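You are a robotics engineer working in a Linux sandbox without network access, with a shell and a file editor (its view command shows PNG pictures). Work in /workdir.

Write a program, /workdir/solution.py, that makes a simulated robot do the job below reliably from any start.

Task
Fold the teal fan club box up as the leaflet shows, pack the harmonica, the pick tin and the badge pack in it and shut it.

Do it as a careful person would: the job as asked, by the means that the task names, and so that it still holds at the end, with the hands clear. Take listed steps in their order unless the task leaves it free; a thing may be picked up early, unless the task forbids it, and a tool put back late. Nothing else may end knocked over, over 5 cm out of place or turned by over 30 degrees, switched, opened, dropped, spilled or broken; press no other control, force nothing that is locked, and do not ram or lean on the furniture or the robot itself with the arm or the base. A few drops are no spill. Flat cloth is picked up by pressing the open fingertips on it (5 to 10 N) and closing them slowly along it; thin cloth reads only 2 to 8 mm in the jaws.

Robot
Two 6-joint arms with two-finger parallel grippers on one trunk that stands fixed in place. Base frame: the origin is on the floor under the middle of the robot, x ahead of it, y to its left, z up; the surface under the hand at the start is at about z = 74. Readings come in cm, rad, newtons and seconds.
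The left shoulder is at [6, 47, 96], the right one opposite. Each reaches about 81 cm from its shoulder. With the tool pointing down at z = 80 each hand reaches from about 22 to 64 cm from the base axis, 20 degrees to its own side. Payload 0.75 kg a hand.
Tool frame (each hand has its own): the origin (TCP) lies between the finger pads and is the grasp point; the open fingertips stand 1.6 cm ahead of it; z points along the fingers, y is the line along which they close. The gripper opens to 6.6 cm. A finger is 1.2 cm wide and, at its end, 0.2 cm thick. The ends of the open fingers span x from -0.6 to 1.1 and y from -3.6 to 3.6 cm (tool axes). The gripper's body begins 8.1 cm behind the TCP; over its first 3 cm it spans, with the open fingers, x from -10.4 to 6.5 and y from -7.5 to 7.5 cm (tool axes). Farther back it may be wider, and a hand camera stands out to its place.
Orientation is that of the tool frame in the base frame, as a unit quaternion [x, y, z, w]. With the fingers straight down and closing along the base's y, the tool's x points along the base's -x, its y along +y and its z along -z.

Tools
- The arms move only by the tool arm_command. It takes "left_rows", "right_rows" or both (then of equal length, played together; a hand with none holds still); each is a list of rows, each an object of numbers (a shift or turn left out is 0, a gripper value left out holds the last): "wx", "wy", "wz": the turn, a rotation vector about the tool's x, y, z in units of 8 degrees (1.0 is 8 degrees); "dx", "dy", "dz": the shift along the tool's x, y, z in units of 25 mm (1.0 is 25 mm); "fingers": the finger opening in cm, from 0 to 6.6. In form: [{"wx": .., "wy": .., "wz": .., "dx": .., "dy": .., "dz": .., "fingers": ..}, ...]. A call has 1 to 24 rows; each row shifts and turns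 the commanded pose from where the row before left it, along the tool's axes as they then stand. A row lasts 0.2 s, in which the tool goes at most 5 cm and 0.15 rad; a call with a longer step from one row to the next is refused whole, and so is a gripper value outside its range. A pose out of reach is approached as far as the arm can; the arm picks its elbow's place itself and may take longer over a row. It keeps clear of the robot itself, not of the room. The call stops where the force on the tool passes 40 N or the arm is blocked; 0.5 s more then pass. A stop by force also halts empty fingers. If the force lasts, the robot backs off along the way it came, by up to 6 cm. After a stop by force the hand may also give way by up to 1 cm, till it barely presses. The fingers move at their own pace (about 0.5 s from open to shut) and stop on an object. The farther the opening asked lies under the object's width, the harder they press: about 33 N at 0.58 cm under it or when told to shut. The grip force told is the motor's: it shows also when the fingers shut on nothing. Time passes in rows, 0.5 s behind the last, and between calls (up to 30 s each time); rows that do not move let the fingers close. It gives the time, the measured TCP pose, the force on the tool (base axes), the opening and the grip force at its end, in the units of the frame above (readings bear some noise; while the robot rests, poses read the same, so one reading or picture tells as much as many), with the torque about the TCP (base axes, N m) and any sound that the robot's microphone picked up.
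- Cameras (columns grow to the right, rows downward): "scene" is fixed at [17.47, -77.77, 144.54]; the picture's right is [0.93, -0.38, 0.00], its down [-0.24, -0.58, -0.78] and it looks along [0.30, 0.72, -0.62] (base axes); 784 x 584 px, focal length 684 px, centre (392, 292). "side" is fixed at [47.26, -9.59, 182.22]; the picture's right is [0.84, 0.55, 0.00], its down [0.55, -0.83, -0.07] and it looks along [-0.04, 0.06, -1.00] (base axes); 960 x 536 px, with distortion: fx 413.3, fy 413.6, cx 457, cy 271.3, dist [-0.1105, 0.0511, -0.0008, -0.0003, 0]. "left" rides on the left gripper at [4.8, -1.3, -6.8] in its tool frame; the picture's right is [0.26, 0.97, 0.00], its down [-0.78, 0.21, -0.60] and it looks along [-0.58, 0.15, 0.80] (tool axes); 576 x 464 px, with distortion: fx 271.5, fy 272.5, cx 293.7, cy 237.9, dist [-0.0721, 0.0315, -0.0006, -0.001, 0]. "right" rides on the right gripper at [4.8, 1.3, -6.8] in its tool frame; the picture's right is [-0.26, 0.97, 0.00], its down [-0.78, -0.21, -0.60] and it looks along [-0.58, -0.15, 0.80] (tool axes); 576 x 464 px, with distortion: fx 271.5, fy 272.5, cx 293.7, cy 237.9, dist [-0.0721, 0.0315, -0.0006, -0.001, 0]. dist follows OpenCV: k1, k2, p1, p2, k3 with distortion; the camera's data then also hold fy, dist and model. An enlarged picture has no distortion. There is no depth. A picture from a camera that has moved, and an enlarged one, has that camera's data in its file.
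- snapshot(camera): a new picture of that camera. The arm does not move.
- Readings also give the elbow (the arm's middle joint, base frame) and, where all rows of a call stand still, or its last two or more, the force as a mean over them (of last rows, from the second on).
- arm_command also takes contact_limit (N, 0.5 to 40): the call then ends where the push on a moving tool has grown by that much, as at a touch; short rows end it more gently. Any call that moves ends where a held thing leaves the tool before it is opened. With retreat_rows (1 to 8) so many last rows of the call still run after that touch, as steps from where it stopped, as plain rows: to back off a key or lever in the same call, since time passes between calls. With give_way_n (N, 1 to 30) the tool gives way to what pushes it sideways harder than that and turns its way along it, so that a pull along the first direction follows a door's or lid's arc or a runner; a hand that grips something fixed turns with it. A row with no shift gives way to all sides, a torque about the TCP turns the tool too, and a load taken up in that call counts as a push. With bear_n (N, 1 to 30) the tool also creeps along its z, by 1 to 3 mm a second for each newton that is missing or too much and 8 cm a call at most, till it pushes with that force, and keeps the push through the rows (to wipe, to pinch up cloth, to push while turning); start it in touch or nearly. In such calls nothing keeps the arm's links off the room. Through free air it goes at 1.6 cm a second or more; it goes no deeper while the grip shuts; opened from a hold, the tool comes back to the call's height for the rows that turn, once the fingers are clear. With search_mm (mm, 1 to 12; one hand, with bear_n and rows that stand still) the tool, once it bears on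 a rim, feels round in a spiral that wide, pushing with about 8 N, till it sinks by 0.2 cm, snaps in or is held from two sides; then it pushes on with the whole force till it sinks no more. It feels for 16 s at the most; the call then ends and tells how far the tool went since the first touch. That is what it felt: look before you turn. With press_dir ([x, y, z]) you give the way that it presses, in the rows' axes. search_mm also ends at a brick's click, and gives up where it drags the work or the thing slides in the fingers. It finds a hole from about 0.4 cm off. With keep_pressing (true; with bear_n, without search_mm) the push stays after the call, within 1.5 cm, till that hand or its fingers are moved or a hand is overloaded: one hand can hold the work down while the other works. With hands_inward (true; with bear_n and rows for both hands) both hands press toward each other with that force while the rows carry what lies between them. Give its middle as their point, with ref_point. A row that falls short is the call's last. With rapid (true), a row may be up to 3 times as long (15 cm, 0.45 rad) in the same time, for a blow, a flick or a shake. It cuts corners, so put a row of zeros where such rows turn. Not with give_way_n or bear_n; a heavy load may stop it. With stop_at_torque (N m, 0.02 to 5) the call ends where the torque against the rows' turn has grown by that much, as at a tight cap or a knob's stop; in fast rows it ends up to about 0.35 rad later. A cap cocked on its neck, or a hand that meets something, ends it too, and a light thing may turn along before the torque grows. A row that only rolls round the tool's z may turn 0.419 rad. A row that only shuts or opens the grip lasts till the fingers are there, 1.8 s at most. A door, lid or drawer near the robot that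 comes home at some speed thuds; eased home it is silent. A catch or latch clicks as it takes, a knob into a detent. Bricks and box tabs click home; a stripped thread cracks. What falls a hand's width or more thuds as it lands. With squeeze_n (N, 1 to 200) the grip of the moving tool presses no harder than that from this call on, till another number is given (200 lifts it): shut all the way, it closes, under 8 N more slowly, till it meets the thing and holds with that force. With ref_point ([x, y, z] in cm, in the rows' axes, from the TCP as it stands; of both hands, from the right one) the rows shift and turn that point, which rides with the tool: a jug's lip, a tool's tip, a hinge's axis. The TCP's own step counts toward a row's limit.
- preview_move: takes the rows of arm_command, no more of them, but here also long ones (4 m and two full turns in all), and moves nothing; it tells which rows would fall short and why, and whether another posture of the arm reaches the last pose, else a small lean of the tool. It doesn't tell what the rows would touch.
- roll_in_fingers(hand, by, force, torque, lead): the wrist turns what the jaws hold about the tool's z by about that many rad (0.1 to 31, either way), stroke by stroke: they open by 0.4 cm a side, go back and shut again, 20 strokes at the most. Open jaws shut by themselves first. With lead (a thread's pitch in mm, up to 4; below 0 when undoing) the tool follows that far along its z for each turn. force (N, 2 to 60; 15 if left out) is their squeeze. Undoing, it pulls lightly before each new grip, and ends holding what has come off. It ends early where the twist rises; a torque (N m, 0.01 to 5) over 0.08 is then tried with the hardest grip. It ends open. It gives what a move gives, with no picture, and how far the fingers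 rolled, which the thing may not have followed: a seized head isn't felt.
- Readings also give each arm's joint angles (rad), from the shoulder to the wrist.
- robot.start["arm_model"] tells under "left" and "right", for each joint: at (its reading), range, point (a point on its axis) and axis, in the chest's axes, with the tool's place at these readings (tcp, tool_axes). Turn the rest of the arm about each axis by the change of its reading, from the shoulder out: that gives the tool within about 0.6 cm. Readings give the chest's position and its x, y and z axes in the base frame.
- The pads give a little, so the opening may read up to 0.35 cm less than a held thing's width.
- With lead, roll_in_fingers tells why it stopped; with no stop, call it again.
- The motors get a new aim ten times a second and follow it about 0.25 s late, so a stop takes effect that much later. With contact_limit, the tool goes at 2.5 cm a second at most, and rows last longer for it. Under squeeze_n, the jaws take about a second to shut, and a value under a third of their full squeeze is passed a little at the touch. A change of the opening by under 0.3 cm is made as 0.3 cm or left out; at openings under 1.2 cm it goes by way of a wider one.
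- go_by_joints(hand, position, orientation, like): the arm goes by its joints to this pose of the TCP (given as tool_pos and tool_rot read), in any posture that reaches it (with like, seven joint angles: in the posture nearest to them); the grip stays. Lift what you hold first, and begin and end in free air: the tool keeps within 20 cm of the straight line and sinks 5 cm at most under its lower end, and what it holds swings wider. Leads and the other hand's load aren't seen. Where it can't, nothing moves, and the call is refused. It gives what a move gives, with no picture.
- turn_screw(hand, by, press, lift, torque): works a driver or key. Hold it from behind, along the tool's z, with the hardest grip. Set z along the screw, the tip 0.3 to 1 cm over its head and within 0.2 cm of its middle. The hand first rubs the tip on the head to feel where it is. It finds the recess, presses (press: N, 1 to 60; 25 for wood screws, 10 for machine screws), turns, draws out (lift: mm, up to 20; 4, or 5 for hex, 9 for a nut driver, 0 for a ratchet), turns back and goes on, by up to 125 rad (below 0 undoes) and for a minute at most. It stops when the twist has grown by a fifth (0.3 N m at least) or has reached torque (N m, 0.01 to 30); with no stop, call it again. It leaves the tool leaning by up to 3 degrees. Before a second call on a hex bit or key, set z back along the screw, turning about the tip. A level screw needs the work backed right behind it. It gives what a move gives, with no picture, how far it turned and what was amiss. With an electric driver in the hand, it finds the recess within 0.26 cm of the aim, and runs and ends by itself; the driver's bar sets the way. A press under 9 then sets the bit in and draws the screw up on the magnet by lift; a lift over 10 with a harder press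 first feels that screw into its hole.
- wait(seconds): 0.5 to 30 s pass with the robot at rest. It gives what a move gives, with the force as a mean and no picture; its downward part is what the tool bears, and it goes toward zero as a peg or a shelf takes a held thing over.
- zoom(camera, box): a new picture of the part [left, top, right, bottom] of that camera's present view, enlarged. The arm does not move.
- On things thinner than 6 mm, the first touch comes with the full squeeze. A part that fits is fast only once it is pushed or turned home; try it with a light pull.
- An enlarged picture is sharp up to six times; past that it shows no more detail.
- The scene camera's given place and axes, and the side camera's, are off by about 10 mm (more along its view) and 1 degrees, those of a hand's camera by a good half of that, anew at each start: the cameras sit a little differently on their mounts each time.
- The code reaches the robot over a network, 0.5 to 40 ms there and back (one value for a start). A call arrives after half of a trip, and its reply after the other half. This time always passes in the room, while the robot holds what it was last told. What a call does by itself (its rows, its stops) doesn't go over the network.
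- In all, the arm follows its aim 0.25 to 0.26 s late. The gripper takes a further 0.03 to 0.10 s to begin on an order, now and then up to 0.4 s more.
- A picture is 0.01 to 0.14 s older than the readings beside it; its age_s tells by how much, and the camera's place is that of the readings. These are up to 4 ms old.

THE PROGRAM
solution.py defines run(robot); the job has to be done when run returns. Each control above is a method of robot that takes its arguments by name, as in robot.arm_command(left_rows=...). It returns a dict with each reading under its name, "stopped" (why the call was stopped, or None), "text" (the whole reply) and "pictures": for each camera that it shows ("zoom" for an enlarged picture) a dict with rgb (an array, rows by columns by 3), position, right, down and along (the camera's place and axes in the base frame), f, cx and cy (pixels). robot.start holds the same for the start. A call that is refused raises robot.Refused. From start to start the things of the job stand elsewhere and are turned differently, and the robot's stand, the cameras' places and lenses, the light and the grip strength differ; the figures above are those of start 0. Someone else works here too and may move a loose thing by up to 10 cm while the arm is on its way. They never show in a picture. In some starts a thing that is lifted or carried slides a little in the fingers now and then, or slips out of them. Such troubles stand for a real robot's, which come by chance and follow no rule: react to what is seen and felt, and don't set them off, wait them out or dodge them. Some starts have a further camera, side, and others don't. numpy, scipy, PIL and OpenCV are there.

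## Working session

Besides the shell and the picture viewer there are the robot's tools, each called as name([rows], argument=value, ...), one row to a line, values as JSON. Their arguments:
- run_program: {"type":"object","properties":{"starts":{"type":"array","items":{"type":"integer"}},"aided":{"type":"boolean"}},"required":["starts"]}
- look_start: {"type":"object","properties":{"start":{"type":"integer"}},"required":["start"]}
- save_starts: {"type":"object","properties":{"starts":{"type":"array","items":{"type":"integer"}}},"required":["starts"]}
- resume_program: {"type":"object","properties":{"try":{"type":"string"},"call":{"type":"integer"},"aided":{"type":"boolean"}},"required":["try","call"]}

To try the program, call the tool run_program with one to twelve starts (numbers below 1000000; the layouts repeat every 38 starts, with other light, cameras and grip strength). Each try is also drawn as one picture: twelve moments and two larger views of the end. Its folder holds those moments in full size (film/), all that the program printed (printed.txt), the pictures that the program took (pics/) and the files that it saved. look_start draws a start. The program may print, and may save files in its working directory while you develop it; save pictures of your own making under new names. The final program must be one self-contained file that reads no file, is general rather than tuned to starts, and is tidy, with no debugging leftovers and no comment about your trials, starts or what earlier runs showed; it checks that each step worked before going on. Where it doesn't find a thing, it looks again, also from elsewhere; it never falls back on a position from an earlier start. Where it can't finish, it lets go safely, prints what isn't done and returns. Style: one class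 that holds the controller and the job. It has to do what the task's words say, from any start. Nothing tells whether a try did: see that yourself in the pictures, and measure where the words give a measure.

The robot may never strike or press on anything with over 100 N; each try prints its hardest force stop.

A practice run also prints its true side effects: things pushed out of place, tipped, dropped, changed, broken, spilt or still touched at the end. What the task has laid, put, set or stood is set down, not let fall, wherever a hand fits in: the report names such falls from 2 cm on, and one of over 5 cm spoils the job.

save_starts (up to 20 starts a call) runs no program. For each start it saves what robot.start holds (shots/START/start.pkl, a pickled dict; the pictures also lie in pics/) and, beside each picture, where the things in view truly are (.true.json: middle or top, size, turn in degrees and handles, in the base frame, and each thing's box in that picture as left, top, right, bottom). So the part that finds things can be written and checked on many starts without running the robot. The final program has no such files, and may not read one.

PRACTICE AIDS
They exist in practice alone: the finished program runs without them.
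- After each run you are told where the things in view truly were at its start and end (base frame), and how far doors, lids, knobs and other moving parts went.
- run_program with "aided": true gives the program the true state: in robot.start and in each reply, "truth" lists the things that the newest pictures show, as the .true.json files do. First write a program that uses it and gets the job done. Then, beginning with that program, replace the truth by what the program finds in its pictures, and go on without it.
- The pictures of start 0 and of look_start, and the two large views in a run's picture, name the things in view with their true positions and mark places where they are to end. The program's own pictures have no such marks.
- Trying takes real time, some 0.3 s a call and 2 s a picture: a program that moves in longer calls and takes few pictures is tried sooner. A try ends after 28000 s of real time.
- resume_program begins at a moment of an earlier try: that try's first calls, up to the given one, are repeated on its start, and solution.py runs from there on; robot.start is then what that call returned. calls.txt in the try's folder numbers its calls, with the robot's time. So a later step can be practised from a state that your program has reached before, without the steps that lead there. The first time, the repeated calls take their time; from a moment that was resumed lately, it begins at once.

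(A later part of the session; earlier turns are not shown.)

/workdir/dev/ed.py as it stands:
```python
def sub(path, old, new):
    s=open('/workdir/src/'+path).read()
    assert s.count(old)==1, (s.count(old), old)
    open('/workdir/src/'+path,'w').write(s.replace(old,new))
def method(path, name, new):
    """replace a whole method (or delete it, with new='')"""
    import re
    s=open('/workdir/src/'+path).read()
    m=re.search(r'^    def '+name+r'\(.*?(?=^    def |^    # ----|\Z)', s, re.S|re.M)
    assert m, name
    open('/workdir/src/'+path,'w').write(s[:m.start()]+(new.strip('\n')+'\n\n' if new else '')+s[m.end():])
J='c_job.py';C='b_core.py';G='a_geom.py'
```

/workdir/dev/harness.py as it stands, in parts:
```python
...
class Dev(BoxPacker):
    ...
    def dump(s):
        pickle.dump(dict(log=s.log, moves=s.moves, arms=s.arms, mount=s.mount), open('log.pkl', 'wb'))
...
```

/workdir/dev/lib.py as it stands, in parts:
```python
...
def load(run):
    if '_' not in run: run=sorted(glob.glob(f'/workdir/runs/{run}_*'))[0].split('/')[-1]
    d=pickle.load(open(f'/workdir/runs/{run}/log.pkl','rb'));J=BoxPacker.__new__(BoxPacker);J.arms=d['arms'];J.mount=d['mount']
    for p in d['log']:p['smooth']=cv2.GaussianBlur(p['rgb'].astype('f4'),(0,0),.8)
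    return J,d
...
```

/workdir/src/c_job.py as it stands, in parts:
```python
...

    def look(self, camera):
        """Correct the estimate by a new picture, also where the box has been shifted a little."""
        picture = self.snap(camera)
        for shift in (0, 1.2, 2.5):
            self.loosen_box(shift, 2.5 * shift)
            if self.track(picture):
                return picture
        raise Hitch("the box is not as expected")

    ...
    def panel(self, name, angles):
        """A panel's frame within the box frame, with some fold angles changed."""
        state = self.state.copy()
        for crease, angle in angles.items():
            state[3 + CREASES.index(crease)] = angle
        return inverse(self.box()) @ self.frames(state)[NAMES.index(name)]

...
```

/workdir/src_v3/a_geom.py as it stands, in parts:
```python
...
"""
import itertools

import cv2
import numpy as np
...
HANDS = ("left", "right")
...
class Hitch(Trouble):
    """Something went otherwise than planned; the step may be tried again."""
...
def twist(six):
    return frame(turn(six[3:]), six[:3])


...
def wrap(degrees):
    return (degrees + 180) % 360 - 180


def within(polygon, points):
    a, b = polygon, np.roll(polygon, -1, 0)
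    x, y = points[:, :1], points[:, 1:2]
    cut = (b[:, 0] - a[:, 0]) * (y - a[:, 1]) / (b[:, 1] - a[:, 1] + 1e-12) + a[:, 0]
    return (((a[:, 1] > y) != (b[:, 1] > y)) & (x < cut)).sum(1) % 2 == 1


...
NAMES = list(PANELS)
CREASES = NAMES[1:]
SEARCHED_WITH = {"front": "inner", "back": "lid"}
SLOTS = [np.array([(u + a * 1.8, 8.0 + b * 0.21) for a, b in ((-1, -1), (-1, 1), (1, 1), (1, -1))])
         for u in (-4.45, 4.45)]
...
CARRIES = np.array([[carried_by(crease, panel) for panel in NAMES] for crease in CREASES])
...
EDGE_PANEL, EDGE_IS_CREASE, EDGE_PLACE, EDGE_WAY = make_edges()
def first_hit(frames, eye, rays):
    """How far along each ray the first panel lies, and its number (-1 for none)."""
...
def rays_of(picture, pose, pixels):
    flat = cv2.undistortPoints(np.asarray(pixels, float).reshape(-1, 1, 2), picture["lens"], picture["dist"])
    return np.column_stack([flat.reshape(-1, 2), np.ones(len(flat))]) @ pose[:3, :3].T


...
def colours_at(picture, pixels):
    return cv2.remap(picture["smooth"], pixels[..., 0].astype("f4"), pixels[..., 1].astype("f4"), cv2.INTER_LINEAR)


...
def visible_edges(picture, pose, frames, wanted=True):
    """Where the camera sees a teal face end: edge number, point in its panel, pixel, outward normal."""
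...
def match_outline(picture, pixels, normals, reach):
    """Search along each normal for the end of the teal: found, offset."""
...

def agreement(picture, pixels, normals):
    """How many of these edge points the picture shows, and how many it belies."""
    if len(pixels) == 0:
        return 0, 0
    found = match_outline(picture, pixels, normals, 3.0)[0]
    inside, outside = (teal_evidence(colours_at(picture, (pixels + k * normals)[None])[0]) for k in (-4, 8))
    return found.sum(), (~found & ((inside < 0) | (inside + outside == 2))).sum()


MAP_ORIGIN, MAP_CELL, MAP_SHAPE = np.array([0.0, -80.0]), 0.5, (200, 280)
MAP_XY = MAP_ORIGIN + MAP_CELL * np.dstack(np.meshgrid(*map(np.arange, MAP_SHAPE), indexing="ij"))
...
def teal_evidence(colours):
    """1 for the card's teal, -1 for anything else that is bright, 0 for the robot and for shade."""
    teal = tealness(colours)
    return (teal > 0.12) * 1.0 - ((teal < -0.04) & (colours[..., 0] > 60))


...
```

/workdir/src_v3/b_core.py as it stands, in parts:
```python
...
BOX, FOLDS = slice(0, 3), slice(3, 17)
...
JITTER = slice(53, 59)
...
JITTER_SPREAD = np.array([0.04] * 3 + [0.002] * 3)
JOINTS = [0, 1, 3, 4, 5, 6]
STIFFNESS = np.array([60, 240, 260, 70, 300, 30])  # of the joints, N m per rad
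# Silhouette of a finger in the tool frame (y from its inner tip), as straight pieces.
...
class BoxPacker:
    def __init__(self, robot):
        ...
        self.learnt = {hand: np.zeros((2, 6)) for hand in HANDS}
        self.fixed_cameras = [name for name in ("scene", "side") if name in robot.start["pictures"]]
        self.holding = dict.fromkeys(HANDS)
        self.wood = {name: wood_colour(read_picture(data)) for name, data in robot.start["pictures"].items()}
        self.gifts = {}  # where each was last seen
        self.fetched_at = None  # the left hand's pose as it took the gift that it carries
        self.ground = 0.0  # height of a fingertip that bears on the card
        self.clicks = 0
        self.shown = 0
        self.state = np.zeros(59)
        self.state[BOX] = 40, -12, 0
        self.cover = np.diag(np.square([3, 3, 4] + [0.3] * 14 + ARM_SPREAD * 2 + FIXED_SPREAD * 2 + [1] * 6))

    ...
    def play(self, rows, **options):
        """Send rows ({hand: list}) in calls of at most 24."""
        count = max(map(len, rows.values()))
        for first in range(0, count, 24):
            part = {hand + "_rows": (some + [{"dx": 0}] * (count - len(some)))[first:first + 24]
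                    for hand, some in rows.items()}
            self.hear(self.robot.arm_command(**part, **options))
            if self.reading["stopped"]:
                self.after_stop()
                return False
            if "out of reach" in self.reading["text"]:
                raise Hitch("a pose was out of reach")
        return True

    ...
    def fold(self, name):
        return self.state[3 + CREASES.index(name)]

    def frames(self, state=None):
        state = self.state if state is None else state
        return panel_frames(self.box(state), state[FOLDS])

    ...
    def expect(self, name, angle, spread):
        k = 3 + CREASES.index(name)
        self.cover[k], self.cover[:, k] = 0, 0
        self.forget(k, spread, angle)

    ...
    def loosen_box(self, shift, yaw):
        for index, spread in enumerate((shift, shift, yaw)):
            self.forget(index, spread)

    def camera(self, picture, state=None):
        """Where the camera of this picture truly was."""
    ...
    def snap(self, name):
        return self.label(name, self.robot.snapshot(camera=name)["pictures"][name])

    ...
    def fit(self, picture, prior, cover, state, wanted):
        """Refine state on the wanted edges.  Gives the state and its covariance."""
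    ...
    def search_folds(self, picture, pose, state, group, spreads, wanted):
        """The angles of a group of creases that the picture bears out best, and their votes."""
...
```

```bash
cd /workdir && cat dev/harness.py; cat dev/p.sh dev/sum.sh dev/st.sh; cat dev/lib.py; cat dev/rej.py; cat dev/retrack.py; cat dev/show.py; nproc; ls runs | tail -30
```

```text
import pickle, base64, zlib, traceback, time
np.set_printoptions(precision=2, suppress=True, linewidth=220)
SHORT = {'right side':'near','left side':'far','right front ear':'near front ear','left front ear':'far front ear','right back ear':'near back ear','left back ear':'far back ear','front wall':'front','wall top':'top','inner wall':'inner','back wall':'back','lid':'lid','lid flap':'flap','right lid wing':'near wing','left lid wing':'far wing'}
class Proxy:
    def __init__(s, robot, n0=0):
        s.r, s.start, s.Refused, s.n, s.truth, s.fresh = robot, robot.start, robot.Refused, n0, {}, {}
        s.take(robot.start)
    def take(s, r):
        if 'truth' in r:
            s.fresh = {}
            for o in r['truth']:
                n = o['name'].replace('teal fan club box', '').strip() or 'box'
                s.truth[SHORT.get(n, n)] = s.fresh[SHORT.get(n, n)] = o
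    def __getattr__(s, name):
        def f(**k):
            s.n += 1
            r = getattr(s.r, name)(**k); s.take(r)
            if r.get('stopped'): print('   STOPPED call', s.n, r['stopped'])
            for l in r['text'].split('\n'):
                if any(w in l.lower() for w in ('sound', 'click', 'thud', 'hear', 'short', 'crack')): print('   NOTE call', s.n, l[:200])
            return r
        return f
class Dev(BoxPacker):
    def __init__(s, robot, saved=None):
        s.log, s.moves = [], []
        if saved:
            s.__dict__.update(min(pickle.loads(zlib.decompress(base64.b64decode(saved))), key=lambda d: abs(d['reading']['time']-robot.start['time'])+np.abs(np.subtract(d['reading']['right_tool_pos'], robot.start['right_tool_pos'])).sum()*(not globals().get('MOCK')))); s.robot = Proxy(robot, s.n0)
            s.__dict__.setdefault('holding', dict.fromkeys(HANDS)); s.__dict__.setdefault('shown', 0)
            if 'slack' not in s.__dict__: s.slack={h:np.zeros(6) for h in HANDS}; s.learnt={h:np.zeros((2,6)) for h in HANDS}
        else:
            BoxPacker.__init__(s, Proxy(robot))
    def checkpoint(s, name):
        s.n0 = s.robot.n
        d = {k: v for k, v in s.__dict__.items() if k not in ('robot', 'log', 'moves')}
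        d['reading'] = {k: v for k, v in s.reading.items() if k not in ('pictures', 'truth')}
        pickle.dump(d, open(f'ck_{name}.pkl', 'wb')); print('== checkpoint', name, 'call', s.n0, 't', s.reading['time'])
    def play(s, rows, **o):
        ok = BoxPacker.play(s, rows, **o)
        for h in rows: s.moves.append((s.robot.n, h, s.aim[h].copy(), s.slack[h].copy(), s.read_joints(h), s.read_pose(h), s.command[h].copy(), s.reading[h+'_ft_force']+s.reading[h+'_ft_torque']))
        return ok
    def snap(s, name):
        p = BoxPacker.snap(s, name); p['call'] = s.robot.n
        s.log.append(dict({k: v for k, v in p.items() if k != 'smooth'}, state=s.state.copy(), cover=s.cover.copy(), truth=dict(s.robot.fresh), reading={k: v for k, v in s.reading.items() if k not in ('pictures', 'truth', 'text')}))
        return p
    def track(s, p, *a, **k):
        n = BoxPacker.track(s, p, *a, **k)
        if s.log and s.log[-1].get('call') == p.get('call'): s.log[-1].update(after=s.state.copy(), n=n)
        return n
    def tr(s, tag=''):
        t = s.robot.fresh; b = t.get('box')
        print('  ', tag, 'call', s.robot.n, 'true', b and (b['centre'], wrap(b['yaw']+180), b['tilt']), {k: round(t[k]['now']) for k in CREASES if k in t and abs(t[k]['now']) >= .5}, 'est', s.state[BOX])
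    def cheat(s):
        for k in CREASES:
            if k in s.robot.fresh: s.state[3+CREASES.index(k)] = s.robot.fresh[k]['now']
    def say(s, hand, tag='', point=(0, 0, TIP)):
        T = s.tool(hand); A = s.forward(hand, s.aim[hand]+s.joint_errors(hand))[0]; I = inverse(s.box())
        print('  ', tag, hand, 'aim', carry(I@A, point), 'is', carry(I@T, point), 'F', np.array(s.reading[hand+'_ft_force'])@s.box()[:3,:3], 'w', s.reading[hand+'_grip_width'], s.reading[hand+'_grasp_force'])
    def peek(s, tag, hand='right', part=(0.25, 0, TIP), cam='scene'):
        s.snap(cam); t = s.robot.fresh; b = t.get('box'); T = s.tool(hand); A = s.forward(hand, s.aim[hand]+s.joint_errors(hand))[0]; I = inverse(s.box())
        print(' ', tag, s.robot.n, b and (*b['centre'], wrap(b['yaw']+180), b['tilt']), {k: round(t[k]['now'],1) for k in CREASES if k in t and abs(t[k]['now']) >= .7}, 'aim', carry(I@A, part), 'is', carry(I@T, part), 'F', (np.array(s.reading[hand+'_ft_force'])@s.box()[:3,:3]).round(0), 'w', s.reading[hand+'_grip_width'], s.reading[hand+'_grasp_force'])
    def dump(s):
        pickle.dump(dict(log=s.log, moves=s.moves, arms=s.arms, mount=s.mount), open('log.pkl', 'wb'))
def run(robot):
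    j = Dev(robot, SAVED)
    try: experiment(j)
    except Exception: print(traceback.format_exc())
    j.dump(); print('\n' * 3000)
def note(s, tag, hand='right', do=True):
    fresh = s.log and s.log[-1]['call'] == s.robot.n
    if not do or not (fresh or getattr(s, 'step', 0) in VERBOSE or tag in ('hitch', 'end', 'locked', 'seated', 'shut')): return
    if s.robot.truth:
        if not fresh: s.snap(getattr(s, 'notecam', 'scene'))
        t = s.robot.fresh; b = t.get('box')
    else: t = {}; b = None
    A = s.forward(hand, s.aim[hand]+s.joint_errors(hand))[0]; I = inverse(s.box())
    print(' ', tag, s.robot.n, b and (*b['centre'], wrap(b['yaw']+180), b['tilt']), changed(s, t), 'aim', carry(I@A, (.25,0,TIP)), 'is', s.tip(hand), 'F', (np.array(s.reading[hand+'_ft_force'])@s.box()[:3,:3]).round(0), 'w', s.width(hand), s.squeeze(hand))
def changed(s, t):
    last = s.__dict__.setdefault('last', {}); out = {}
    for k in CREASES:
        if k in t and abs(t[k]['now']-last.get(k, 0)) >= 1.5: out[k] = last[k] = round(t[k]['now'], 1)
    for k in GIFTS:
        if k in t and np.abs(np.subtract(t[k]['centre'], last.get(k, 0))).max() > .25: last[k] = t[k]['centre']; out[k] = (*t[k]['centre'], t[k]['yaw'], t[k]['tilt'])
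    return out
Dev.note = note
def est(s):
    t = s.robot.truth
    print('   est', s.state[BOX].round(1), {k: (round(s.fold(k)), round(s.doubt(k))) for k in CREASES if k in t and (abs(s.fold(k)-t[k]['now']) > 3 or s.doubt(k) > 4)})
Dev.est = est
VERBOSE = ()
def steps(j, a=None, b=99):
    if a is None: a = getattr(j, 'step', -1) + 1
    P = list(j.plan())
    if a == 0: j.find_blank()
    for k in range(a, min(b, len(P))):
        print('##', k, P[k][0]); j.step = k; j.attempt(*P[k]); j.checkpoint(f's{k+1}')
    if b >= len(P): j.withdraw(); j.note('end'); print('FINAL', {k: round(j.robot.truth[k]['now']) for k in CREASES if k in j.robot.truth})
#!/bin/bash
d=$(ls -d /workdir/runs/* | tail -1); [ -n "$1" ] && d=$(ls -d /workdir/runs/${1/_/_start}* | head -1); echo $d
grep -v '^$' $d/printed.txt | grep -v 'left the tool' | sed -E "s/np.float64//g; s/ front ear/FE/g; s/ back ear/BE/g; s/'//g; s/ +/ /g; s/\[ /[/g; s/; the commanded pose.*//; s/\(the readings.*//; s/([0-9])\.0([,)])/\1\2/g; s/([0-9])\. /\1 /g; s/ \{\}//; s/74\.[12], //; s/, /,/g" | cut -c1-${W:-200}
#!/bin/bash
# sum.sh [from run number]: one line per try, with hitches
n=${1:-$(ls /workdir/runs | tail -1 | cut -c1-3)}
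for d in /workdir/runs/*; do k=$(basename $d | cut -c1-3); [ $((10#$k)) -ge $((10#$n)) ] || continue
echo "#### $(basename $d) $(grep '^== checkpoint' $d/printed.txt | tail -1 | cut -c14-) calls $(wc -l < $d/calls.txt)"; grep -E '^[a-z][a-z ]*: |^FINAL|Error|^Not done|thud' $d/printed.txt | sed -E "s/ front ear/FE/g; s/ back ear/BE/g; s/'//g" | cut -c1-200; done; date
#!/bin/bash
# st.sh RUNDIR first-step last-step [grep]: the printed lines of these steps
d=$(ls -d /workdir/runs/${1/_/_start}* | head -1)
awk -v a=$2 -v b=${3:-$2} '/^## /{k=$2} k>=a && k<=b && NF' $d/printed.txt | grep -v '^== ' | grep -E "${4:-.}" | sed -E "s/np.float64//g; s/ front ear/FE/g; s/ back ear/BE/g; s/'//g; s/ +/ /g; s/\[ /[/g; s/; the commanded pose.*//; s/\(the readings.*//; s/([0-9])\.0([,)])/\1\2/g; s/([0-9])\. /\1 /g; s/ \{\}//; s/74\.[12], //; s/, /,/g" | cut -c1-${W:-170}
import pickle,json,types,time,sys,glob
exec(''.join(open(f).read() for f in sorted(glob.glob('/workdir/src/*.py'))))
np.set_printoptions(precision=2,suppress=True,linewidth=220)
def load(run):
    if '_' not in run: run=sorted(glob.glob(f'/workdir/runs/{run}_*'))[0].split('/')[-1]
    d=pickle.load(open(f'/workdir/runs/{run}/log.pkl','rb'));J=BoxPacker.__new__(BoxPacker);J.arms=d['arms'];J.mount=d['mount']
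    for p in d['log']:p['smooth']=cv2.GaussianBlur(p['rgb'].astype('f4'),(0,0),.8)
    return J,d
def draw(J,pic,state,col=(0,0,255),im=None):
    if im is None: im=(255*(pic['rgb'][...,::-1]/255.)**.7).astype('u1').copy()
    F=J.frames(state);i,l,px,n=visible_edges(pic,J.camera(pic,state),F)
    for p in px:cv2.circle(im,tuple((p*16).round().astype(int)),14,col,-1,cv2.LINE_AA,4)
    return im
import sys;sys.path.insert(0,'/workdir/dev')
from lib import *
# rej.py RUNPREFIX: the pictures that the tracker rejected, with the prior's errors
import os
for r in sorted(glob.glob(f'/workdir/runs/{sys.argv[1]}*')):
    if not os.path.exists(r+'/log.pkl'): continue
    r=r.split('/')[-1];d=pickle.load(open(f'/workdir/runs/{r}/log.pkl','rb'))
    for p in d['log']:
        if p.get('n',True) is False:
            t=p['truth'];b=t.get('box');s=p['state'];sd=np.sqrt(np.diag(p['cover']))
            e=b and np.round([s[0]-b['centre'][0],s[1]-b['centre'][1],wrap(s[2]-b['yaw']-180)],1)
            print(r[4:],p['call'],p['camera'],e,{k.replace(' front ear','FE').replace(' back ear','BE'):(round(s[3+i]),round(t[k]['now']),round(sd[3+i])) for i,k in enumerate(CREASES) if k in t and abs(s[3+i]-t[k]['now'])>4+2*sd[3+i]})
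import sys;sys.path.insert(0,'/workdir/dev')
from lib import *
# retrack.py RUN call [name:mean:spread ...]
J,d=load(sys.argv[1]);ims=[]
for c in sys.argv[2].split(','):
    p=min(d['log'],key=lambda p:abs(p['call']-int(c)))
    J.state,J.cover=p['state'].copy(),p['cover'].copy()
    for a in sys.argv[3:]:
        n,m,s=a.split(':');J.expect(n,float(m),float(s))
    t=time.time();n=J.track(p)
    print(p['call'],p['camera'],n,J.state[:3],{k:(round(float(J.fold(k)),1),round(float(J.doubt(k)),1),k in p['truth'] and round(p['truth'][k]['now'])) for k in CREASES if abs(J.fold(k))>2},round(time.time()-t,1))
    ims.append(cv2.resize(draw(J,p,J.state),(576,464)))
cv2.imwrite('/tmp/a.png',np.hstack(ims))
import sys;sys.path.insert(0,'/workdir/dev')
from lib import *
# show.py RUN calls... [RUN calls...] : logged pictures (scene ones cropped round the box), suffix d draws the estimate
ims=[]
for a in sys.argv[1:]:
    if '_' in a: J,d=load(a if 'start' in a else a.replace('_','_start'));r=a;continue
    p=min(d['log'],key=lambda p:abs(p['call']-int(a.rstrip('dt'))))
    s=p.get('after',p['state']).copy()
    if a.endswith('t'):
        for k in CREASES:
            if k in p['truth']: s[3+CREASES.index(k)]=p['truth'][k]['now']
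    im=draw(J,p,s) if a[-1] in 'dt' else (255*(p['rgb'][...,::-1]/255.)**.7).astype('u1')
    if p['camera'] in('scene','side'):
        c=project(p,J.camera(p,p['state']),carry(J.box(p['state']),[[0,0,4]]))[0];h=100 if p['camera']=='scene' else 70
        im=cv2.warpAffine(im,np.array([[232/h,0,288-232/h*c[0]],[0,232/h,232-232/h*c[1]]]),(576,464),flags=cv2.INTER_CUBIC)
    im=cv2.resize(im,(576,464));cv2.putText(im,f"{r} {p['call']} {p['camera']} {p.get('n','')}",(4,16),0,.6,(0,255,255),1);ims.append(im)
n=2 if len(ims)<5 else 3
while len(ims)%n:ims.append(ims[0]*0)
W=np.vstack([np.hstack(ims[i:i+n]) for i in range(0,len(ims),n)])
cv2.imwrite('/tmp/a.png',W if n==2 else cv2.resize(W,None,fx=.8,fy=.8,interpolation=cv2.INTER_AREA))
2
051_start2
052_start2
053_start2
054_start2
055_start2
056_start2
057_start2
058_start2
059_start2
060_start2
061_start0
061_start2
061_start3
061_start7
062_start0
063_start0
063_start1
063_start10
063_start11
063_start2
063_start3
063_start4
063_start5
063_start6
063_start7
063_start8
063_start9
064_start10
065_start10
066_start10
```

```bash
cd /workdir && cp -r src src_v4 && grep -h 'NOTE' runs/06[3-6]*/printed.txt | grep -v 'left the tool' | sed -E 's/call [0-9]+//' | cut -c1-220 | sort | uniq -c | sort -rn | head -20; dev/sum.sh 063 | head -90; python3 dev/rej.py 063 | cut -c1-200 | head -60
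```

```text
      5    NOTE  heard: click, click
      2    NOTE  right hand out of reach, approached as far as the arm can: row 11 (row 11: the arm can't take that pose from this posture; short by 0.4 cm and 0.07 rad)
      2    NOTE  right hand out of reach, approached as far as the arm can: row 1 (row 1: the arm can't take that pose from this posture; short by 0.0 cm and 0.052 rad)
      1    NOTE  right hand out of reach, approached as far as the arm can: row 11 (row 11: the arm can't take that pose from this posture; short by 0.4 cm and 0.035 rad)
      1    NOTE  right hand out of reach, approached as far as the arm can: row 11 (row 11: the arm can't take that pose from this posture; short by 0.3 cm and 0.035 rad)
      1    NOTE  right hand out of reach, approached as far as the arm can: row 1 (row 1: the arm would meet the robot's body; short by 0.7 cm and 0.017 rad)
#### 063_start0  straight call 676 t 1062.1 calls 685
lock the front wall: the tabs did not click into their slots
lock the front wall: the box is not as expected
lock the front wall: the box is not as expected
lock the front wall: the box is not as expected
#### 063_start1  s7 call 435 t 755.4 calls 488
raise the front wall: the box is not as expected
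raise the front wall: the box is not as expected
raise the front wall: the box is not as expected
raise the front wall: the box is not as expected
#### 063_start10  rolled call 462 t 791.8 calls 606
see the blank: the box is not as expected
lock the front wall: the tabs did not click into their slots
lock the front wall: the box is not as expected
lock the front wall: the box is not as expected
lock the front wall: the box is not as expected
#### 063_start11  straight call 898 t 1398.2 calls 908
fold up the far side: a pose was out of reach
fold up the far side: a pose was out of reach
fold up the far side: a pose was out of reach
crease the inner wall: a pose was out of reach
lock the front wall: the tabs did not click into their slots
lock the front wall: the box is not as expected
lock the front wall: the box is not as expected
lock the front wall: the box is not as expected
#### 063_start2  s14 call 771 t 1311.7 calls 962
raise the back wall: the lid does not stay up
pack the harmonica: the box is not as expected
pack the harmonica: the box is not as expected
pack the harmonica: the box is not as expected
pack the harmonica: the box is not as expected
#### 063_start3  s13 call 751 t 1263.5 calls 920
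raise the back wall: the lid does not stay up
raise the back wall: the lid does not stay up
raise the back wall: the lid does not stay up
raise the back wall: the lid does not stay up
#### 063_start4  s13 call 860 t 1378.7 calls 1026
raise the back wall: the lid does not stay up
raise the back wall: the lid does not stay up
raise the back wall: the lid does not stay up
raise the back wall: the lid does not stay up
#### 063_start5  straight call 693 t 1087.3 calls 705
lock the front wall: the tabs did not click into their slots
lock the front wall: the box is not as expected
lock the front wall: the box is not as expected
lock the front wall: the box is not as expected
#### 063_start6  straight call 761 t 1198.4 calls 774
lock the front wall: the tabs did not click into their slots
lock the front wall: the box is not as expected
lock the front wall: the left hand was stopped
lock the front wall: the left hand was stopped
#### 063_start7  s14 call 730 t 1235.9 calls 903
pack the harmonica: the box is not as expected
pack the harmonica: the box is not as expected
pack the harmonica: the harmonica does not lie in the box
pack the harmonica: the harmonica is out of reach
#### 063_start8  s1 call 17 t 24.9 calls 114
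fold up the far side: a pose was out of reach
fold up the far side: a pose was out of reach
fold up the far side: the box is not as expected
fold up the far side: the right hand cannot reach [ 42.7 -15.8  76.6]
#### 063_start9  straight call 752 t 1168.0 calls 760
lock the front wall: the tabs did not click into their slots
lock the front wall: the left hand was stopped
lock the front wall: the box is not as expected
lock the front wall: the box is not as expected
#### 064_start10  rolled call 462 t 795.8 calls 481
#### 065_start10  rolled call 470 t 798.9 calls 482
#### 066_start10  rolled call 470 t 802.4 calls 496
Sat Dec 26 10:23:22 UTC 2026
start0 558 right [-0.3  0.1  1.2] {'front': (63, 51, 2), 'inner': (117, 63, 3)}
start0 621 left [-0.3  0.2  1.3] {'front': (61, 50, 1), 'inner': (117, 62, 3), 'farFE': (90, 83, 1)}
start0 685 left [-0.2  0.6  0.8] {'front': (69, 47, 1), 'inner': (132, 57, 2), 'nearBE': (79, 63, 0), 'farFE': (90, 83, 1), 'farBE': (82, 66, 0)}
start1 437 right [0.5 0.2 0.7] {}
start1 456 left [0.3 0.1 0.9] {'front': (9, 0, 1), 'inner': (70, 51, 3)}
start1 474 right [0.4 0.  1.1] {'front': (8, 0, 1), 'inner': (79, 50, 3), 'farBE': (85, 79, 0)}
start1 488 right [ 0.4 -0.   1.1] {'front': (7, 0, 1), 'inner': (105, 50, 2), 'farBE': (85, 79, 0)}
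start10 16 right [-0.7 -0.1 -0.5] {}
start10 571 right [ 0.1  0.6 -2.8] {'top': (53, 39, 2), 'inner': (122, 70, 20)}
start10 576 right [-0.5 -0.2  0.1] {'front': (89, 51, 2), 'top': (52, 39, 2), 'inner': (128, 70, 3)}
start10 586 right [-0.5 -0.2  0.1] {'top': (52, 39, 2), 'inner': (128, 70, 20)}
start10 591 right [-0.5 -0.2  0.1] {'front': (89, 51, 2), 'top': (52, 39, 2), 'inner': (128, 70, 3)}
start10 601 right [-0.5 -0.2  0.1] {'top': (52, 39, 2), 'inner': (128, 70, 20)}
start10 606 right [-0.2  0.8 -0.4] {'front': (87, 51, 2), 'top': (51, 39, 2), 'inner': (129, 70, 2)}
start11 703 right [-0.2 -0.6 -0.8] {'top': (53, 72, 2)}
start11 768 right [ 0.2 -1.2  1.7] {'front': (90, 123, 2), 'inner': (122, 3, 2), 'near': (88, 40, 2), 'nearFE': (90, 150, 2), 'far': (88, 40, 2), 'farFE': (90, 150, 2)}
start11 782 right [ 1.1 -3.1 -0.3] {'top': (52, 62, 2), 'inner': (122, 5, 20), 'near': (88, 58, 2), 'far': (88, 58, 2)}
start11 837 left [-0.1 -0.5 -0.6] {'front': (80, 72, 1), 'top': (54, 62, 2), 'inner': (175, 5, 2)}
start11 908 left [-0.2  0.9 -0.3] {'top': (52, 62, 1), 'inner': (127, 5, 2), 'nearBE': (80, 65, 0), 'farBE': (83, 67, 0)}
start2 801 left [0.8 5.1 6.5] {}
start2 813 right [0.8 5.1 6.5] {}
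start2 853 left [1.2 5.4 7.1] {}
start2 909 left [1.4 5.7 7.7] {}
start2 921 right [1.4 5.7 7.7] {}
start2 962 left [1.1 5.2 7.7] {}
start5 573 left [-0.2  0.1 -0.4] {'top': (50, 35, 1), 'inner': (149, 73, 1), 'nearFE': (89, 83, 1)}
start5 588 right [-1.5 -2.4  6.6] {'top': (50, 34, 1), 'inner': (149, 71, 20), 'near': (85, 74, 1), 'nearFE': (89, 81, 1), 'nearBE': (81, 65, 0), 'farBE': (83, 67, 0)}
start5 636 left [-0.2  0.1 -0.4] {'top': (48, 34, 1), 'inner': (158, 71, 1), 'nearFE': (89, 82, 1), 'nearBE': (81, 65, 0), 'farBE': (83, 67, 0)}
start5 705 left [-0.1  0.1 -0.5] {'top': (47, 34, 1), 'inner': (156, 71, 1), 'nearFE': (90, 82, 1), 'nearBE': (81, 65, 0), 'farBE': (83, 67, 0)}
start6 647 right [-0.5  1.3 -1.2] {'front': (93, 74, 1), 'inner': (122, 34, 2), 'far': (90, 79, 2)}
start6 661 right [-0.7  3.  -2.2] {'inner': (122, 37, 20), 'far': (90, 80, 2)}
start7 753 left [-0.7  6.3  7.1] {'top': (92, 84, 0), 'inner': (88, 95, 0)}
start7 806 left [-0.7  6.2  6.2] {'top': (92, 84, 0), 'inner': (88, 95, 0)}
start7 818 right [-0.7  6.2  6.2] {'top': (92, 84, 0), 'inner': (88, 95, 0)}
start8 89 right [ 0.5 -0.5 -0.2] {}
start9 693 left [0.3 0.6 0.7] {'top': (51, 41, 1), 'inner': (147, 73, 1), 'nearFE': (90, 82, 1), 'nearBE': (83, 66, 0), 'farBE': (85, 79, 0)}
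start9 760 left [0.2 0.6 0.6] {'top': (50, 41, 1), 'inner': (150, 71, 1), 'nearFE': (90, 82, 1), 'nearBE': (83, 66, 0), 'farBE': (85, 79, 0)}
```

```bash
cd /workdir && cat > dev/agree.py <<'E'
import sys;sys.path.insert(0,'/workdir/dev')
from lib import *
rows=[]
slot=np.array([any(within(s*1.0,(p[:2]+0.05*np.array([w[1],-w[0]]))[None])[0] for s in SLOTS) for p,w in zip(EDGE_PLACE,EDGE_WAY)])
for r in sorted(glob.glob('/workdir/runs/063*')):
    r=r.split('/')[-1];J,d=load(r)
    for p in d['log']:
        if 'n' not in p or p['camera'] not in HANDS: continue
        s=p['after'];t=p['truth'];F=J.frames(s)
        doubtful=np.sqrt(np.diag(p['cover'])[FOLDS])>5
        i,l,px,n=visible_edges(p,J.camera(p,s)@twist(s[JITTER]*p['n']),F,~CARRIES[doubtful].any(0)[EDGE_PANEL]&~slot)
        if not len(i): continue
        f=match_outline(p,px,n,3.0)[0]
        a,b=(teal_evidence(colours_at(p,(px+k*n)[None])[0]) for k in(-4,8))
        b1=~f&(a<0);b2=~f&(a+b==2)
        err=np.array([abs(s[3+k]-t[c]['now']) if c in t else 0 for k,c in enumerate(CREASES)])
        perr=(CARRIES*err[:,None]).max(0)
        bx=t.get('box');be=np.hypot(*(s[:2]-bx['centre'][:2])) if bx else 0
        rows.append((r[4:],p['call'],p['n'],be,perr,*[np.bincount(EDGE_PANEL[i],x,15) for x in(f,b1,b2)]))
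pickle.dump(rows,open('/tmp/agree.pkl','wb'))
E
time python3 dev/agree.py; cat > /tmp/x.py <<'E'
import sys;sys.path.insert(0,'/workdir/dev')
from lib import *
R=pickle.load(open('/tmp/agree.pkl','rb'));print(len(R))
for k,n in enumerate(NAMES):
    good=[(r[5][k],r[6][k],r[7][k]) for r in R if r[2] and r[3]<2 and r[4][k]<4 and r[5][k]+r[6][k]+r[7][k]>5]
    bad=[(r[5][k],r[6][k],r[7][k]) for r in R if r[3]<2 and r[4][k]>12 and r[5][k]+r[6][k]+r[7][k]>5]
    f=lambda a:(len(a),*[round(np.mean([b1+b2>m+s for s,b1,b2 in a]),2) for m in (4,8)],np.round(np.mean(a,0))) if a else None
    print(n,f(good),f(bad))
g=np.array([(r[5].sum(),r[6].sum()+r[7].sum()) for r in R if r[2] and r[3]<2 and r[4].max()<6])
print(np.percentile(g[:,0],[1,5,25,50,95]),np.percentile(g[:,1],[50,90,99]),np.percentile(g[:,1]/(g[:,0]+15),[50,90,97,99,100]))
for r in R:
    if not r[2]: print(r[0],r[1],round(r[3],1),{n[:5]+n[-7:-4]*(len(n)>9):(int(r[5][k]),int(r[6][k]+r[7][k])) for k,n in enumerate(NAMES) if r[5][k]+r[6][k]+r[7][k]>6}) if r[1] in(437,16,89,558,456,571,801,753,647,573) else 0
E
python3 /tmp/x.py | sed 's/np.float64//g'
```

```text
975
floor (98, (0.02), (0.0), array([23.,  1.,  0.])) None
front (375, (0.34), (0.19), array([12.,  0.,  4.])) (10, (0.6), (0.4), array([3., 4., 4.]))
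top (81, (0.04), (0.02), array([22.,  0.,  0.])) (68, (0.12), (0.09), array([15.,  1.,  1.]))
inner (409, (0.0), (0.0), array([30.,  0.,  0.])) (47, (0.4), (0.4), array([11.,  6.,  6.]))
back (271, (0.15), (0.05), array([9., 0., 2.])) None
lid (76, (0.0), (0.0), array([8., 0., 0.])) None
flap (179, (0.01), (0.01), array([27.,  0.,  0.])) None
near (547, (0.02), (0.01), array([28.,  3.,  0.])) (2, (0.5), (0.5), array([ 4.,  0., 14.]))
near front ear (206, (0.19), (0.11), array([12.,  3.,  3.])) (1, (1.0), (0.0), array([0., 0., 6.]))
near back ear (242, (0.05), (0.02), array([12.,  0.,  2.])) (14, (0.5), (0.29), array([3., 0., 8.]))
near wing (214, (0.01), (0.01), array([25.,  0.,  0.])) None
far (752, (0.03), (0.03), array([22.,  1.,  0.])) (13, (0.69), (0.69), array([ 6.,  0., 14.]))
far front ear (161, (0.02), (0.01), array([15.,  0.,  3.])) (2, (0.0), (0.0), array([4., 2., 4.]))
far back ear (269, (0.03), (0.0), array([12.,  0.,  1.])) (15, (0.6), (0.33), array([3., 0., 7.]))
far wing (284, (0.0), (0.0), array([19.,  0.,  0.])) None
[  6.   35.   65.   91.5 185. ] [ 4.   32.   63.54] [0.03 0.28 0.39 0.46 0.5 ]
start0 558 0.3 {'top': (20, 0), 'near': (3, 43), 'near ont': (0, 8), 'far': (8, 0)}
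start1 437 0.6 {'near': (5, 3), 'near ': (0, 11), 'far': (21, 0), 'far back': (1, 14)}
start1 456 0.3 {'top': (1, 28), 'inner': (2, 60), 'far': (16, 0), 'far font': (5, 7), 'far w': (11, 0)}
start10 16 0.7 {'front': (1, 10), 'inner': (23, 0), 'near': (18, 0), 'near ont': (20, 9), 'far font': (3, 8)}
start10 571 1.5 {'back': (7, 3), 'flap': (1, 25), 'near ont': (9, 0), 'near ack': (0, 11), 'near ': (14, 11), 'far': (33, 0), 'far back': (0, 16), 'far w': (3, 11)}
start2 801 5.1 {'far w': (1, 15)}
start5 573 0.2 {'inner': (0, 23), 'near ont': (0, 9)}
start6 647 1.4 {'front': (15, 1), 'top': (15, 0), 'back': (7, 3), 'near': (8, 7), 'near ack': (0, 13), 'near ': (2, 11), 'far': (8, 39), 'far back': (0, 11)}
start7 753 6.4 {'far w': (0, 15)}
start8 89 0.7 {'front': (2, 13), 'inner': (23, 0), 'back': (1, 10), 'near': (13, 0), 'far': (19, 0), 'far font': (14, 9), 'far back': (5, 10)}
real	0m11.995s
user	0m9.428s
sys	0m1.975s
```

```bash
cd /workdir && cat > /tmp/ed1.py <<'E'
exec(open('/workdir/dev/ed.py').read())
# ---- agreement per panel
s=open('/workdir/src/a_geom.py').read()
a=s.index('def agreement(');b=s.index('MAP_ORIGIN, MAP_CELL')
s=s[:a]+'''def agreement(picture, pose, frames, wanted):
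    """For each panel, how many of the wanted edge points the picture shows, and how many it belies."""
    index, _, pixels, normals = visible_edges(picture, pose, frames, wanted)
    if len(index) == 0:
        return np.zeros((2, len(NAMES)))
    found = match_outline(picture, pixels, normals, 3.0)[0]
    inside, outside = (teal_evidence(colours_at(picture, (pixels + k * normals)[None])[0]) for k in (-4, 8))
    bare = first_hit(frames, pose[:3, 3], rays_of(picture, pose, pixels + 8 * normals))[1] < 0
    belied = ~found & ((inside < 0) | (inside + outside == 2) & bare)
    return np.array([np.bincount(EDGE_PANEL[index], counted, len(NAMES)) for counted in (found, belied)])


'''+s[b:]
open('/workdir/src/a_geom.py','w').write(s)
sub(G,'import itertools\n','import itertools\nimport re\n')
sub(C,'''            if "out of reach" in self.reading["text"]:
                raise Hitch("a pose was out of reach")''','''            for shift, angle in re.findall(r"short by ([\\d.]+) cm and ([\\d.]+) rad", self.reading["text"]):
                if float(shift) > 1 or float(angle) > 0.12:
                    raise Hitch("a pose was out of reach")''')
sub(C,'        self.shown = 0\n','')
method(C,'track','''
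    def track(self, picture, search=True):
        """Fit the estimate to the card's edges in a picture.  Gives the agreement of each panel."""
        prior, cover = self.state.copy(), self.cover.copy()
        prior[JITTER], cover[JITTER], cover[:, JITTER] = 0, 0, 0
        cover[JITTER, JITTER] = np.diag(JITTER_SPREAD ** 2)
        spread = np.sqrt(np.diag(cover)[FOLDS])
        doubtful = spread > 5

        def known():
            return ~CARRIES[doubtful].any(0)[EDGE_PANEL]

        state, new_cover = self.fit(picture, prior, cover, prior, known())
        pose = self.camera(picture, state) @ twist(state[JITTER])
        found_one = False
        for k, name in enumerate(CREASES):
            if not search or not doubtful[k] or CARRIES[:k, k + 1][doubtful[:k]].any():
                continue
            group = [k] + [n for n in range(k + 1, len(CREASES)) if doubtful[n] and CREASES[n] == SEARCHED_WITH.get(name)]
            doubtful[group] = False
            angles, votes = self.search_folds(picture, pose, state, group, spread[group], known() & CARRIES[k][EDGE_PANEL])
            doubtful[group] = votes < 4 * len(group) ** 2
            if not doubtful[k]:
                state, found_one, entries = state.copy(), True, np.add(group, 3)
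                state[entries] = prior[entries] = angles
                cover[entries], cover[:, entries] = 0, 0
                cover[entries, entries] = 3 ** 2
        if found_one:
            state, new_cover = self.fit(picture, prior, cover, state, known())
        self.state, self.cover = state, new_cover
        return agreement(picture, self.camera(picture) @ twist(state[JITTER]), self.frames(), known())

    def correct(self, picture, search=True):
        """Correct the estimate by a picture, allowing for a shifted box or fold.  False if nothing fits."""
        for k in 3 + np.flatnonzero(self.state[FOLDS] > 10):
            self.cover[k, k] = max(self.cover[k, k], CREEP ** 2)
        state, cover, outcomes = self.state, self.cover, []
        for shift in (0, 1.2, 3):
            suspects, cost = [], 3 * shift
            for _ in range(3):
                self.state, self.cover = state.copy(), cover.copy()
                self.loosen_box(shift, 2.5 * shift)
                for name in suspects:
                    self.expect(name, self.fold(name), 12)
                shown, belied = self.track(picture, search)
                against = belied.sum() + cost
                if against < 10 + 0.4 * shown.sum():
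                    outcomes.append((shown.sum() - against, self.state, self.cover))
                wrong = (belied > 5 + shown)[1:]
                if not wrong.any():
                    break
                suspects += [name for k, name in enumerate(CREASES) if CARRIES[k, 1:][wrong].any()
                             and (wrong[k] or self.fold(name) > 10) and name not in suspects]
                cost += 0.3 * belied[1:][wrong].sum()
            if outcomes and against < 5 + 0.15 * shown.sum():
                break
        _, self.state, self.cover = max(outcomes, key=lambda outcome: outcome[0], default=(0, state, cover))
        return bool(outcomes)
''')
sub(C,'JOINTS = [0, 1, 3, 4, 5, 6]\n','CREEP = 1.5  # how far a raised fold may have moved by itself since it was last seen\nJOINTS = [0, 1, 3, 4, 5, 6]\n')
method(J,'look','''
    def look(self, camera):
        picture = self.snap(camera)
        if not self.correct(picture):
            raise Hitch("the box is not as expected")
        return picture
''')
E
python3 /tmp/ed1.py
cat > dev/replay.py <<'E'
import sys;sys.path.insert(0,'/workdir/dev')
from lib import *
# replay.py RUNPREFIX [all]: correct() on the logged pictures from their logged priors; prints the doubtful outcomes
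sh=lambda k:k.replace(' front ear','FE').replace(' back ear','BE')
N=0;T=[]
for r in sorted(glob.glob(f'/workdir/runs/{sys.argv[1]}*')):
    r=r.split('/')[-1];J,d=load(r)
    for p in d['log']:
        if 'n' not in p or p['camera'] not in HANDS or (p['n'] and len(sys.argv)<3): continue
        J.state,J.cover=p['state'].copy(),p['cover'].copy();t0=time.time()
        ok=J.correct(p);T.append(time.time()-t0);t=p['truth'];b=t.get('box');s=J.state;sd=np.sqrt(np.diag(J.cover));sd0=np.sqrt(np.diag(p['cover']))
        e=b and np.round([s[0]-b['centre'][0],s[1]-b['centre'][1],wrap(s[2]-b['yaw']-180)],1)
        bad={sh(k):(round(s[3+i]),round(t[k]['now']),round(sd[3+i])) for i,k in enumerate(CREASES) if k in t and (abs(s[3+i]-t[k]['now'])>(6+2*sd[3+i] if not p['n'] else max(5,abs(p['after'][3+i]-t[k]['now'])+3)) or sd[3+i]>5>sd0[3+i])}
        N+=1
        if not ok or not p['n'] or bad or np.abs(s[:2]-p['after'][:2]).max()>.3: print(r[9:],p['call'],p['camera'][0],p['n'],ok,e,(s[:2]-p['after'][:2]).round(1),str(bad).replace("'",""),round(T[-1],1))
print(N,np.mean(T),np.max(T))
E
time python3 dev/replay.py 063 all | cut -c1-200
```

```text
< truncated: earlier output is in /tmp/bash_jobs.1000/ef8a98c89e49/stdout >
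4 -0. ] [-0. -0.] {farFE: (16, -4, 1)} 0.5
0 163 r True True [ 0.3 -0.4  0.2] [-0.  0.] {nearFE: (13, -9, 2)} 0.7
0 177 r True True [ 1.  -0.3  0.5] [0.  0.1] {far: (89, 83, 1)} 0.1
0 284 r True True [0.1 0.2 0.9] [-0.  0.] {farFE: (0, -4, 12)} 1.7
0 303 r True True [0.2 0.2 0.9] [ 0. -0.] {nearFE: (7, -9, 1)} 0.5
0 385 r True True [0.4 0.1 0.6] [ 0.5 -0. ] {far: (84, 78, 1)} 1.1
0 387 r True True [0.3 0.1 0.5] [ 0.4 -0. ] {} 1.0
0 553 r True True [-0.3  0.1  1.2] [0.1 0. ] {inner: (129, 63, 3)} 19.2
0 558 r False True [0.4 0.5 1.1] [0.6 0.4] {front: (62, 51, 1), inner: (117, 63, 3)} 0.5
0 573 r True True [-0.3  0.1  1.2] [-0.  0.] {near: (88, 87, 12)} 0.4
0 585 r True True [0.4 0.3 0.8] [ 0. -0.] {far: (92, 86, 1)} 0.1
0 621 l False True [0.2 0.1 1.1] [ 0.5 -0.1] {front: (60, 50, 1), inner: (117, 62, 3)} 0.8
0 636 r True True [-1.   0.2  2.5] [-0.5  0.2] {} 14.2
0 641 r True True [-0.5  0.1  1.5] [ 0.4 -0.6] {} 0.5
0 667 r True True [-0.2  0.6  0.9] [-1.3 -0. ] {} 0.6
0 685 l False False [-0.2  0.6  0.8] [0. 0.] {front: (69, 47, 2), inner: (132, 57, 2), nearBE: (79, 63, 2), farBE: (82, 66, 2)} 0.9
1 186 r True True [ 0.8 -0.3 -0.3] [-0. -0.] {farFE: (21, -4, 1)} 0.5
1 198 r True True [ 0.8 -0.4  0.4] [ 0. -0.] {farFE: (14, -4, 1)} 0.5
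1 258 l True True [ 0.5 -0.   1.1] [-0.  0.] {near: (83, 83, 12), nearFE: (0, 0, 12)} 0.4
1 346 r True True [0.7 0.  0.8] [0. 0.] {nearFE: (7, 0, 1)} 0.6
1 357 r True True [0.6 0.1 0.8] [-0.  0.] {nearFE: (9, 0, 3)} 0.6
1 370 r True True [0.5 0.1 0.9] [-0.  0.] {farFE: (0, -5, 12)} 1.8
1 397 r True True [0.6 0.1 0.5] [-0.2 -0.1] {nearFE: (7, 0, 1)} 0.6
1 400 r True True [0.8 0.1 0.8] [0.2 0. ] {nearBE: (79, 80, 12)} 1.6
1 419 l True True [0.4 0.1 0.5] [-0. -0.] {farFE: (0, -5, 12)} 0.6
1 437 r False True [0.6 0.2 0.8] [ 0. -0.] {nearBE: (79, 80, 12), farBE: (85, 85, 12)} 2.0
1 451 r True True [0.4 0.1 0.9] [ 0. -0.] {nearBE: (80, 80, 12), farBE: (86, 85, 12)} 1.8
1 456 l False True [0.2 1.5 0.5] [-0.1  1.4] {front: (9, 0, 1), inner: (71, 51, 2), farFE: (85, 84, 12)} 1.6
1 474 r False True [0.4 0.  1.1] [-0.  0.] {front: (9, 0, 1), inner: (79, 50, 3), farBE: (85, 79, 12)} 2.2
1 488 r False True [0.4 0.  1.1] [-0.  0.] {inner: (104, 50, 2), farBE: (85, 79, 12)} 1.8
10 16 r False True [-0.7 -0.1 -0.5] [-0. -0.] {} 0.1
10 111 r True True [-0.5  0.1 -0.3] [-0.  0.] {farFE: (0, -8, 12)} 0.7
10 113 r True True [-0.5  0.1 -0.3] [-0.  0.] {farFE: (23, -8, 2)} 0.5
10 123 r True True [-0.4  0.1  0.1] [ 0. -0.] {farFE: (18, -8, 2)} 0.5
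10 157 r True True [-0.4  0.  -0.2] [-0.1  0. ] {farFE: (0, -8, 12)} 0.8
10 247 r True True [-0.3 -0.1 -0.3] [ 0. -0.] {inner: (21, 34, 3)} 0.3
10 249 r True True [-0.4 -0.1 -0.1] [-0.2  0.3] {} 0.4
10 267 r True True [-0.1 -0.3 -0.4] [-0.1 -0. ] {nearFE: (6, -4, 1)} 1.4
10 288 r True True [-0.3 -0.  -1. ] [-0.1  0.5] {nearFE: (18, -4, 3)} 0.5
10 302 r True True [-0.4 -0.1 -1. ] [-0.  0.] {farFE: (0, -8, 12)} 2.1
10 319 r True True [-0.5 -0.1 -0.8] [-0.1 -0. ] {nearFE: (9, -4, 1)} 0.5
10 331 r True True [-0.  -0.2  0. ] [-0. -0.] {nearFE: (5, -4, 1)} 0.5
10 339 l True True [-0.1 -0.2  0.2] [-0.2  0.6] {inner: (64, 58, 12)} 0.4
10 350 l True True [-0.4 -0.2  0.2] [-0.1  0. ] {inner: (64, 54, 12), farFE: (0, -8, 12)} 0.7
10 371 l True True [-0.2 -0.3 -1. ] [-0.1 -0.4] {} 0.5
10 399 r True True [ 0.2 -0.3 -0.8] [-0.2  0. ] {far: (84, 78, 1)} 0.5
10 401 r True True [-0.1 -0.3 -0.8] [-0.5  0. ] {} 0.6
10 571 r False True [ 0.1  0.6 -2.7] [ 0.2 -1. ] {front: (59, 51, 1), top: (52, 39, 2), inner: (119, 70, 2)} 17.2
10 573 r True True [-0.2 -0.3 -0.4] [ 0.3 -0. ] {front: (104, 51, 0), top: (58, 39, 2), nearFE: (90, 83, 12)} 1.4
10 576 r False True [-0.3  2.  -0.9] [0.3 2.3] {front: (92, 51, 1), top: (52, 39, 2), inner: (129, 70, 3)} 2.0
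10 586 r False True [-0.4 -0.1 -0.1] [-0.3 -1.4] {top: (52, 39, 2), inner: (124, 70, 2)} 5.0
10 588 r True True [-0.2 -0.2 -0.4] [0.3 0. ] {front: (104, 51, 0), top: (58, 39, 2), nearFE: (90, 83, 12)} 1.5
10 591 r False True [-0.3  1.9 -0.8] [0.3 2.2]
Still running in the background as job /tmp/bash_jobs.1000/ef8a98c89e49 (pid 12020).
```

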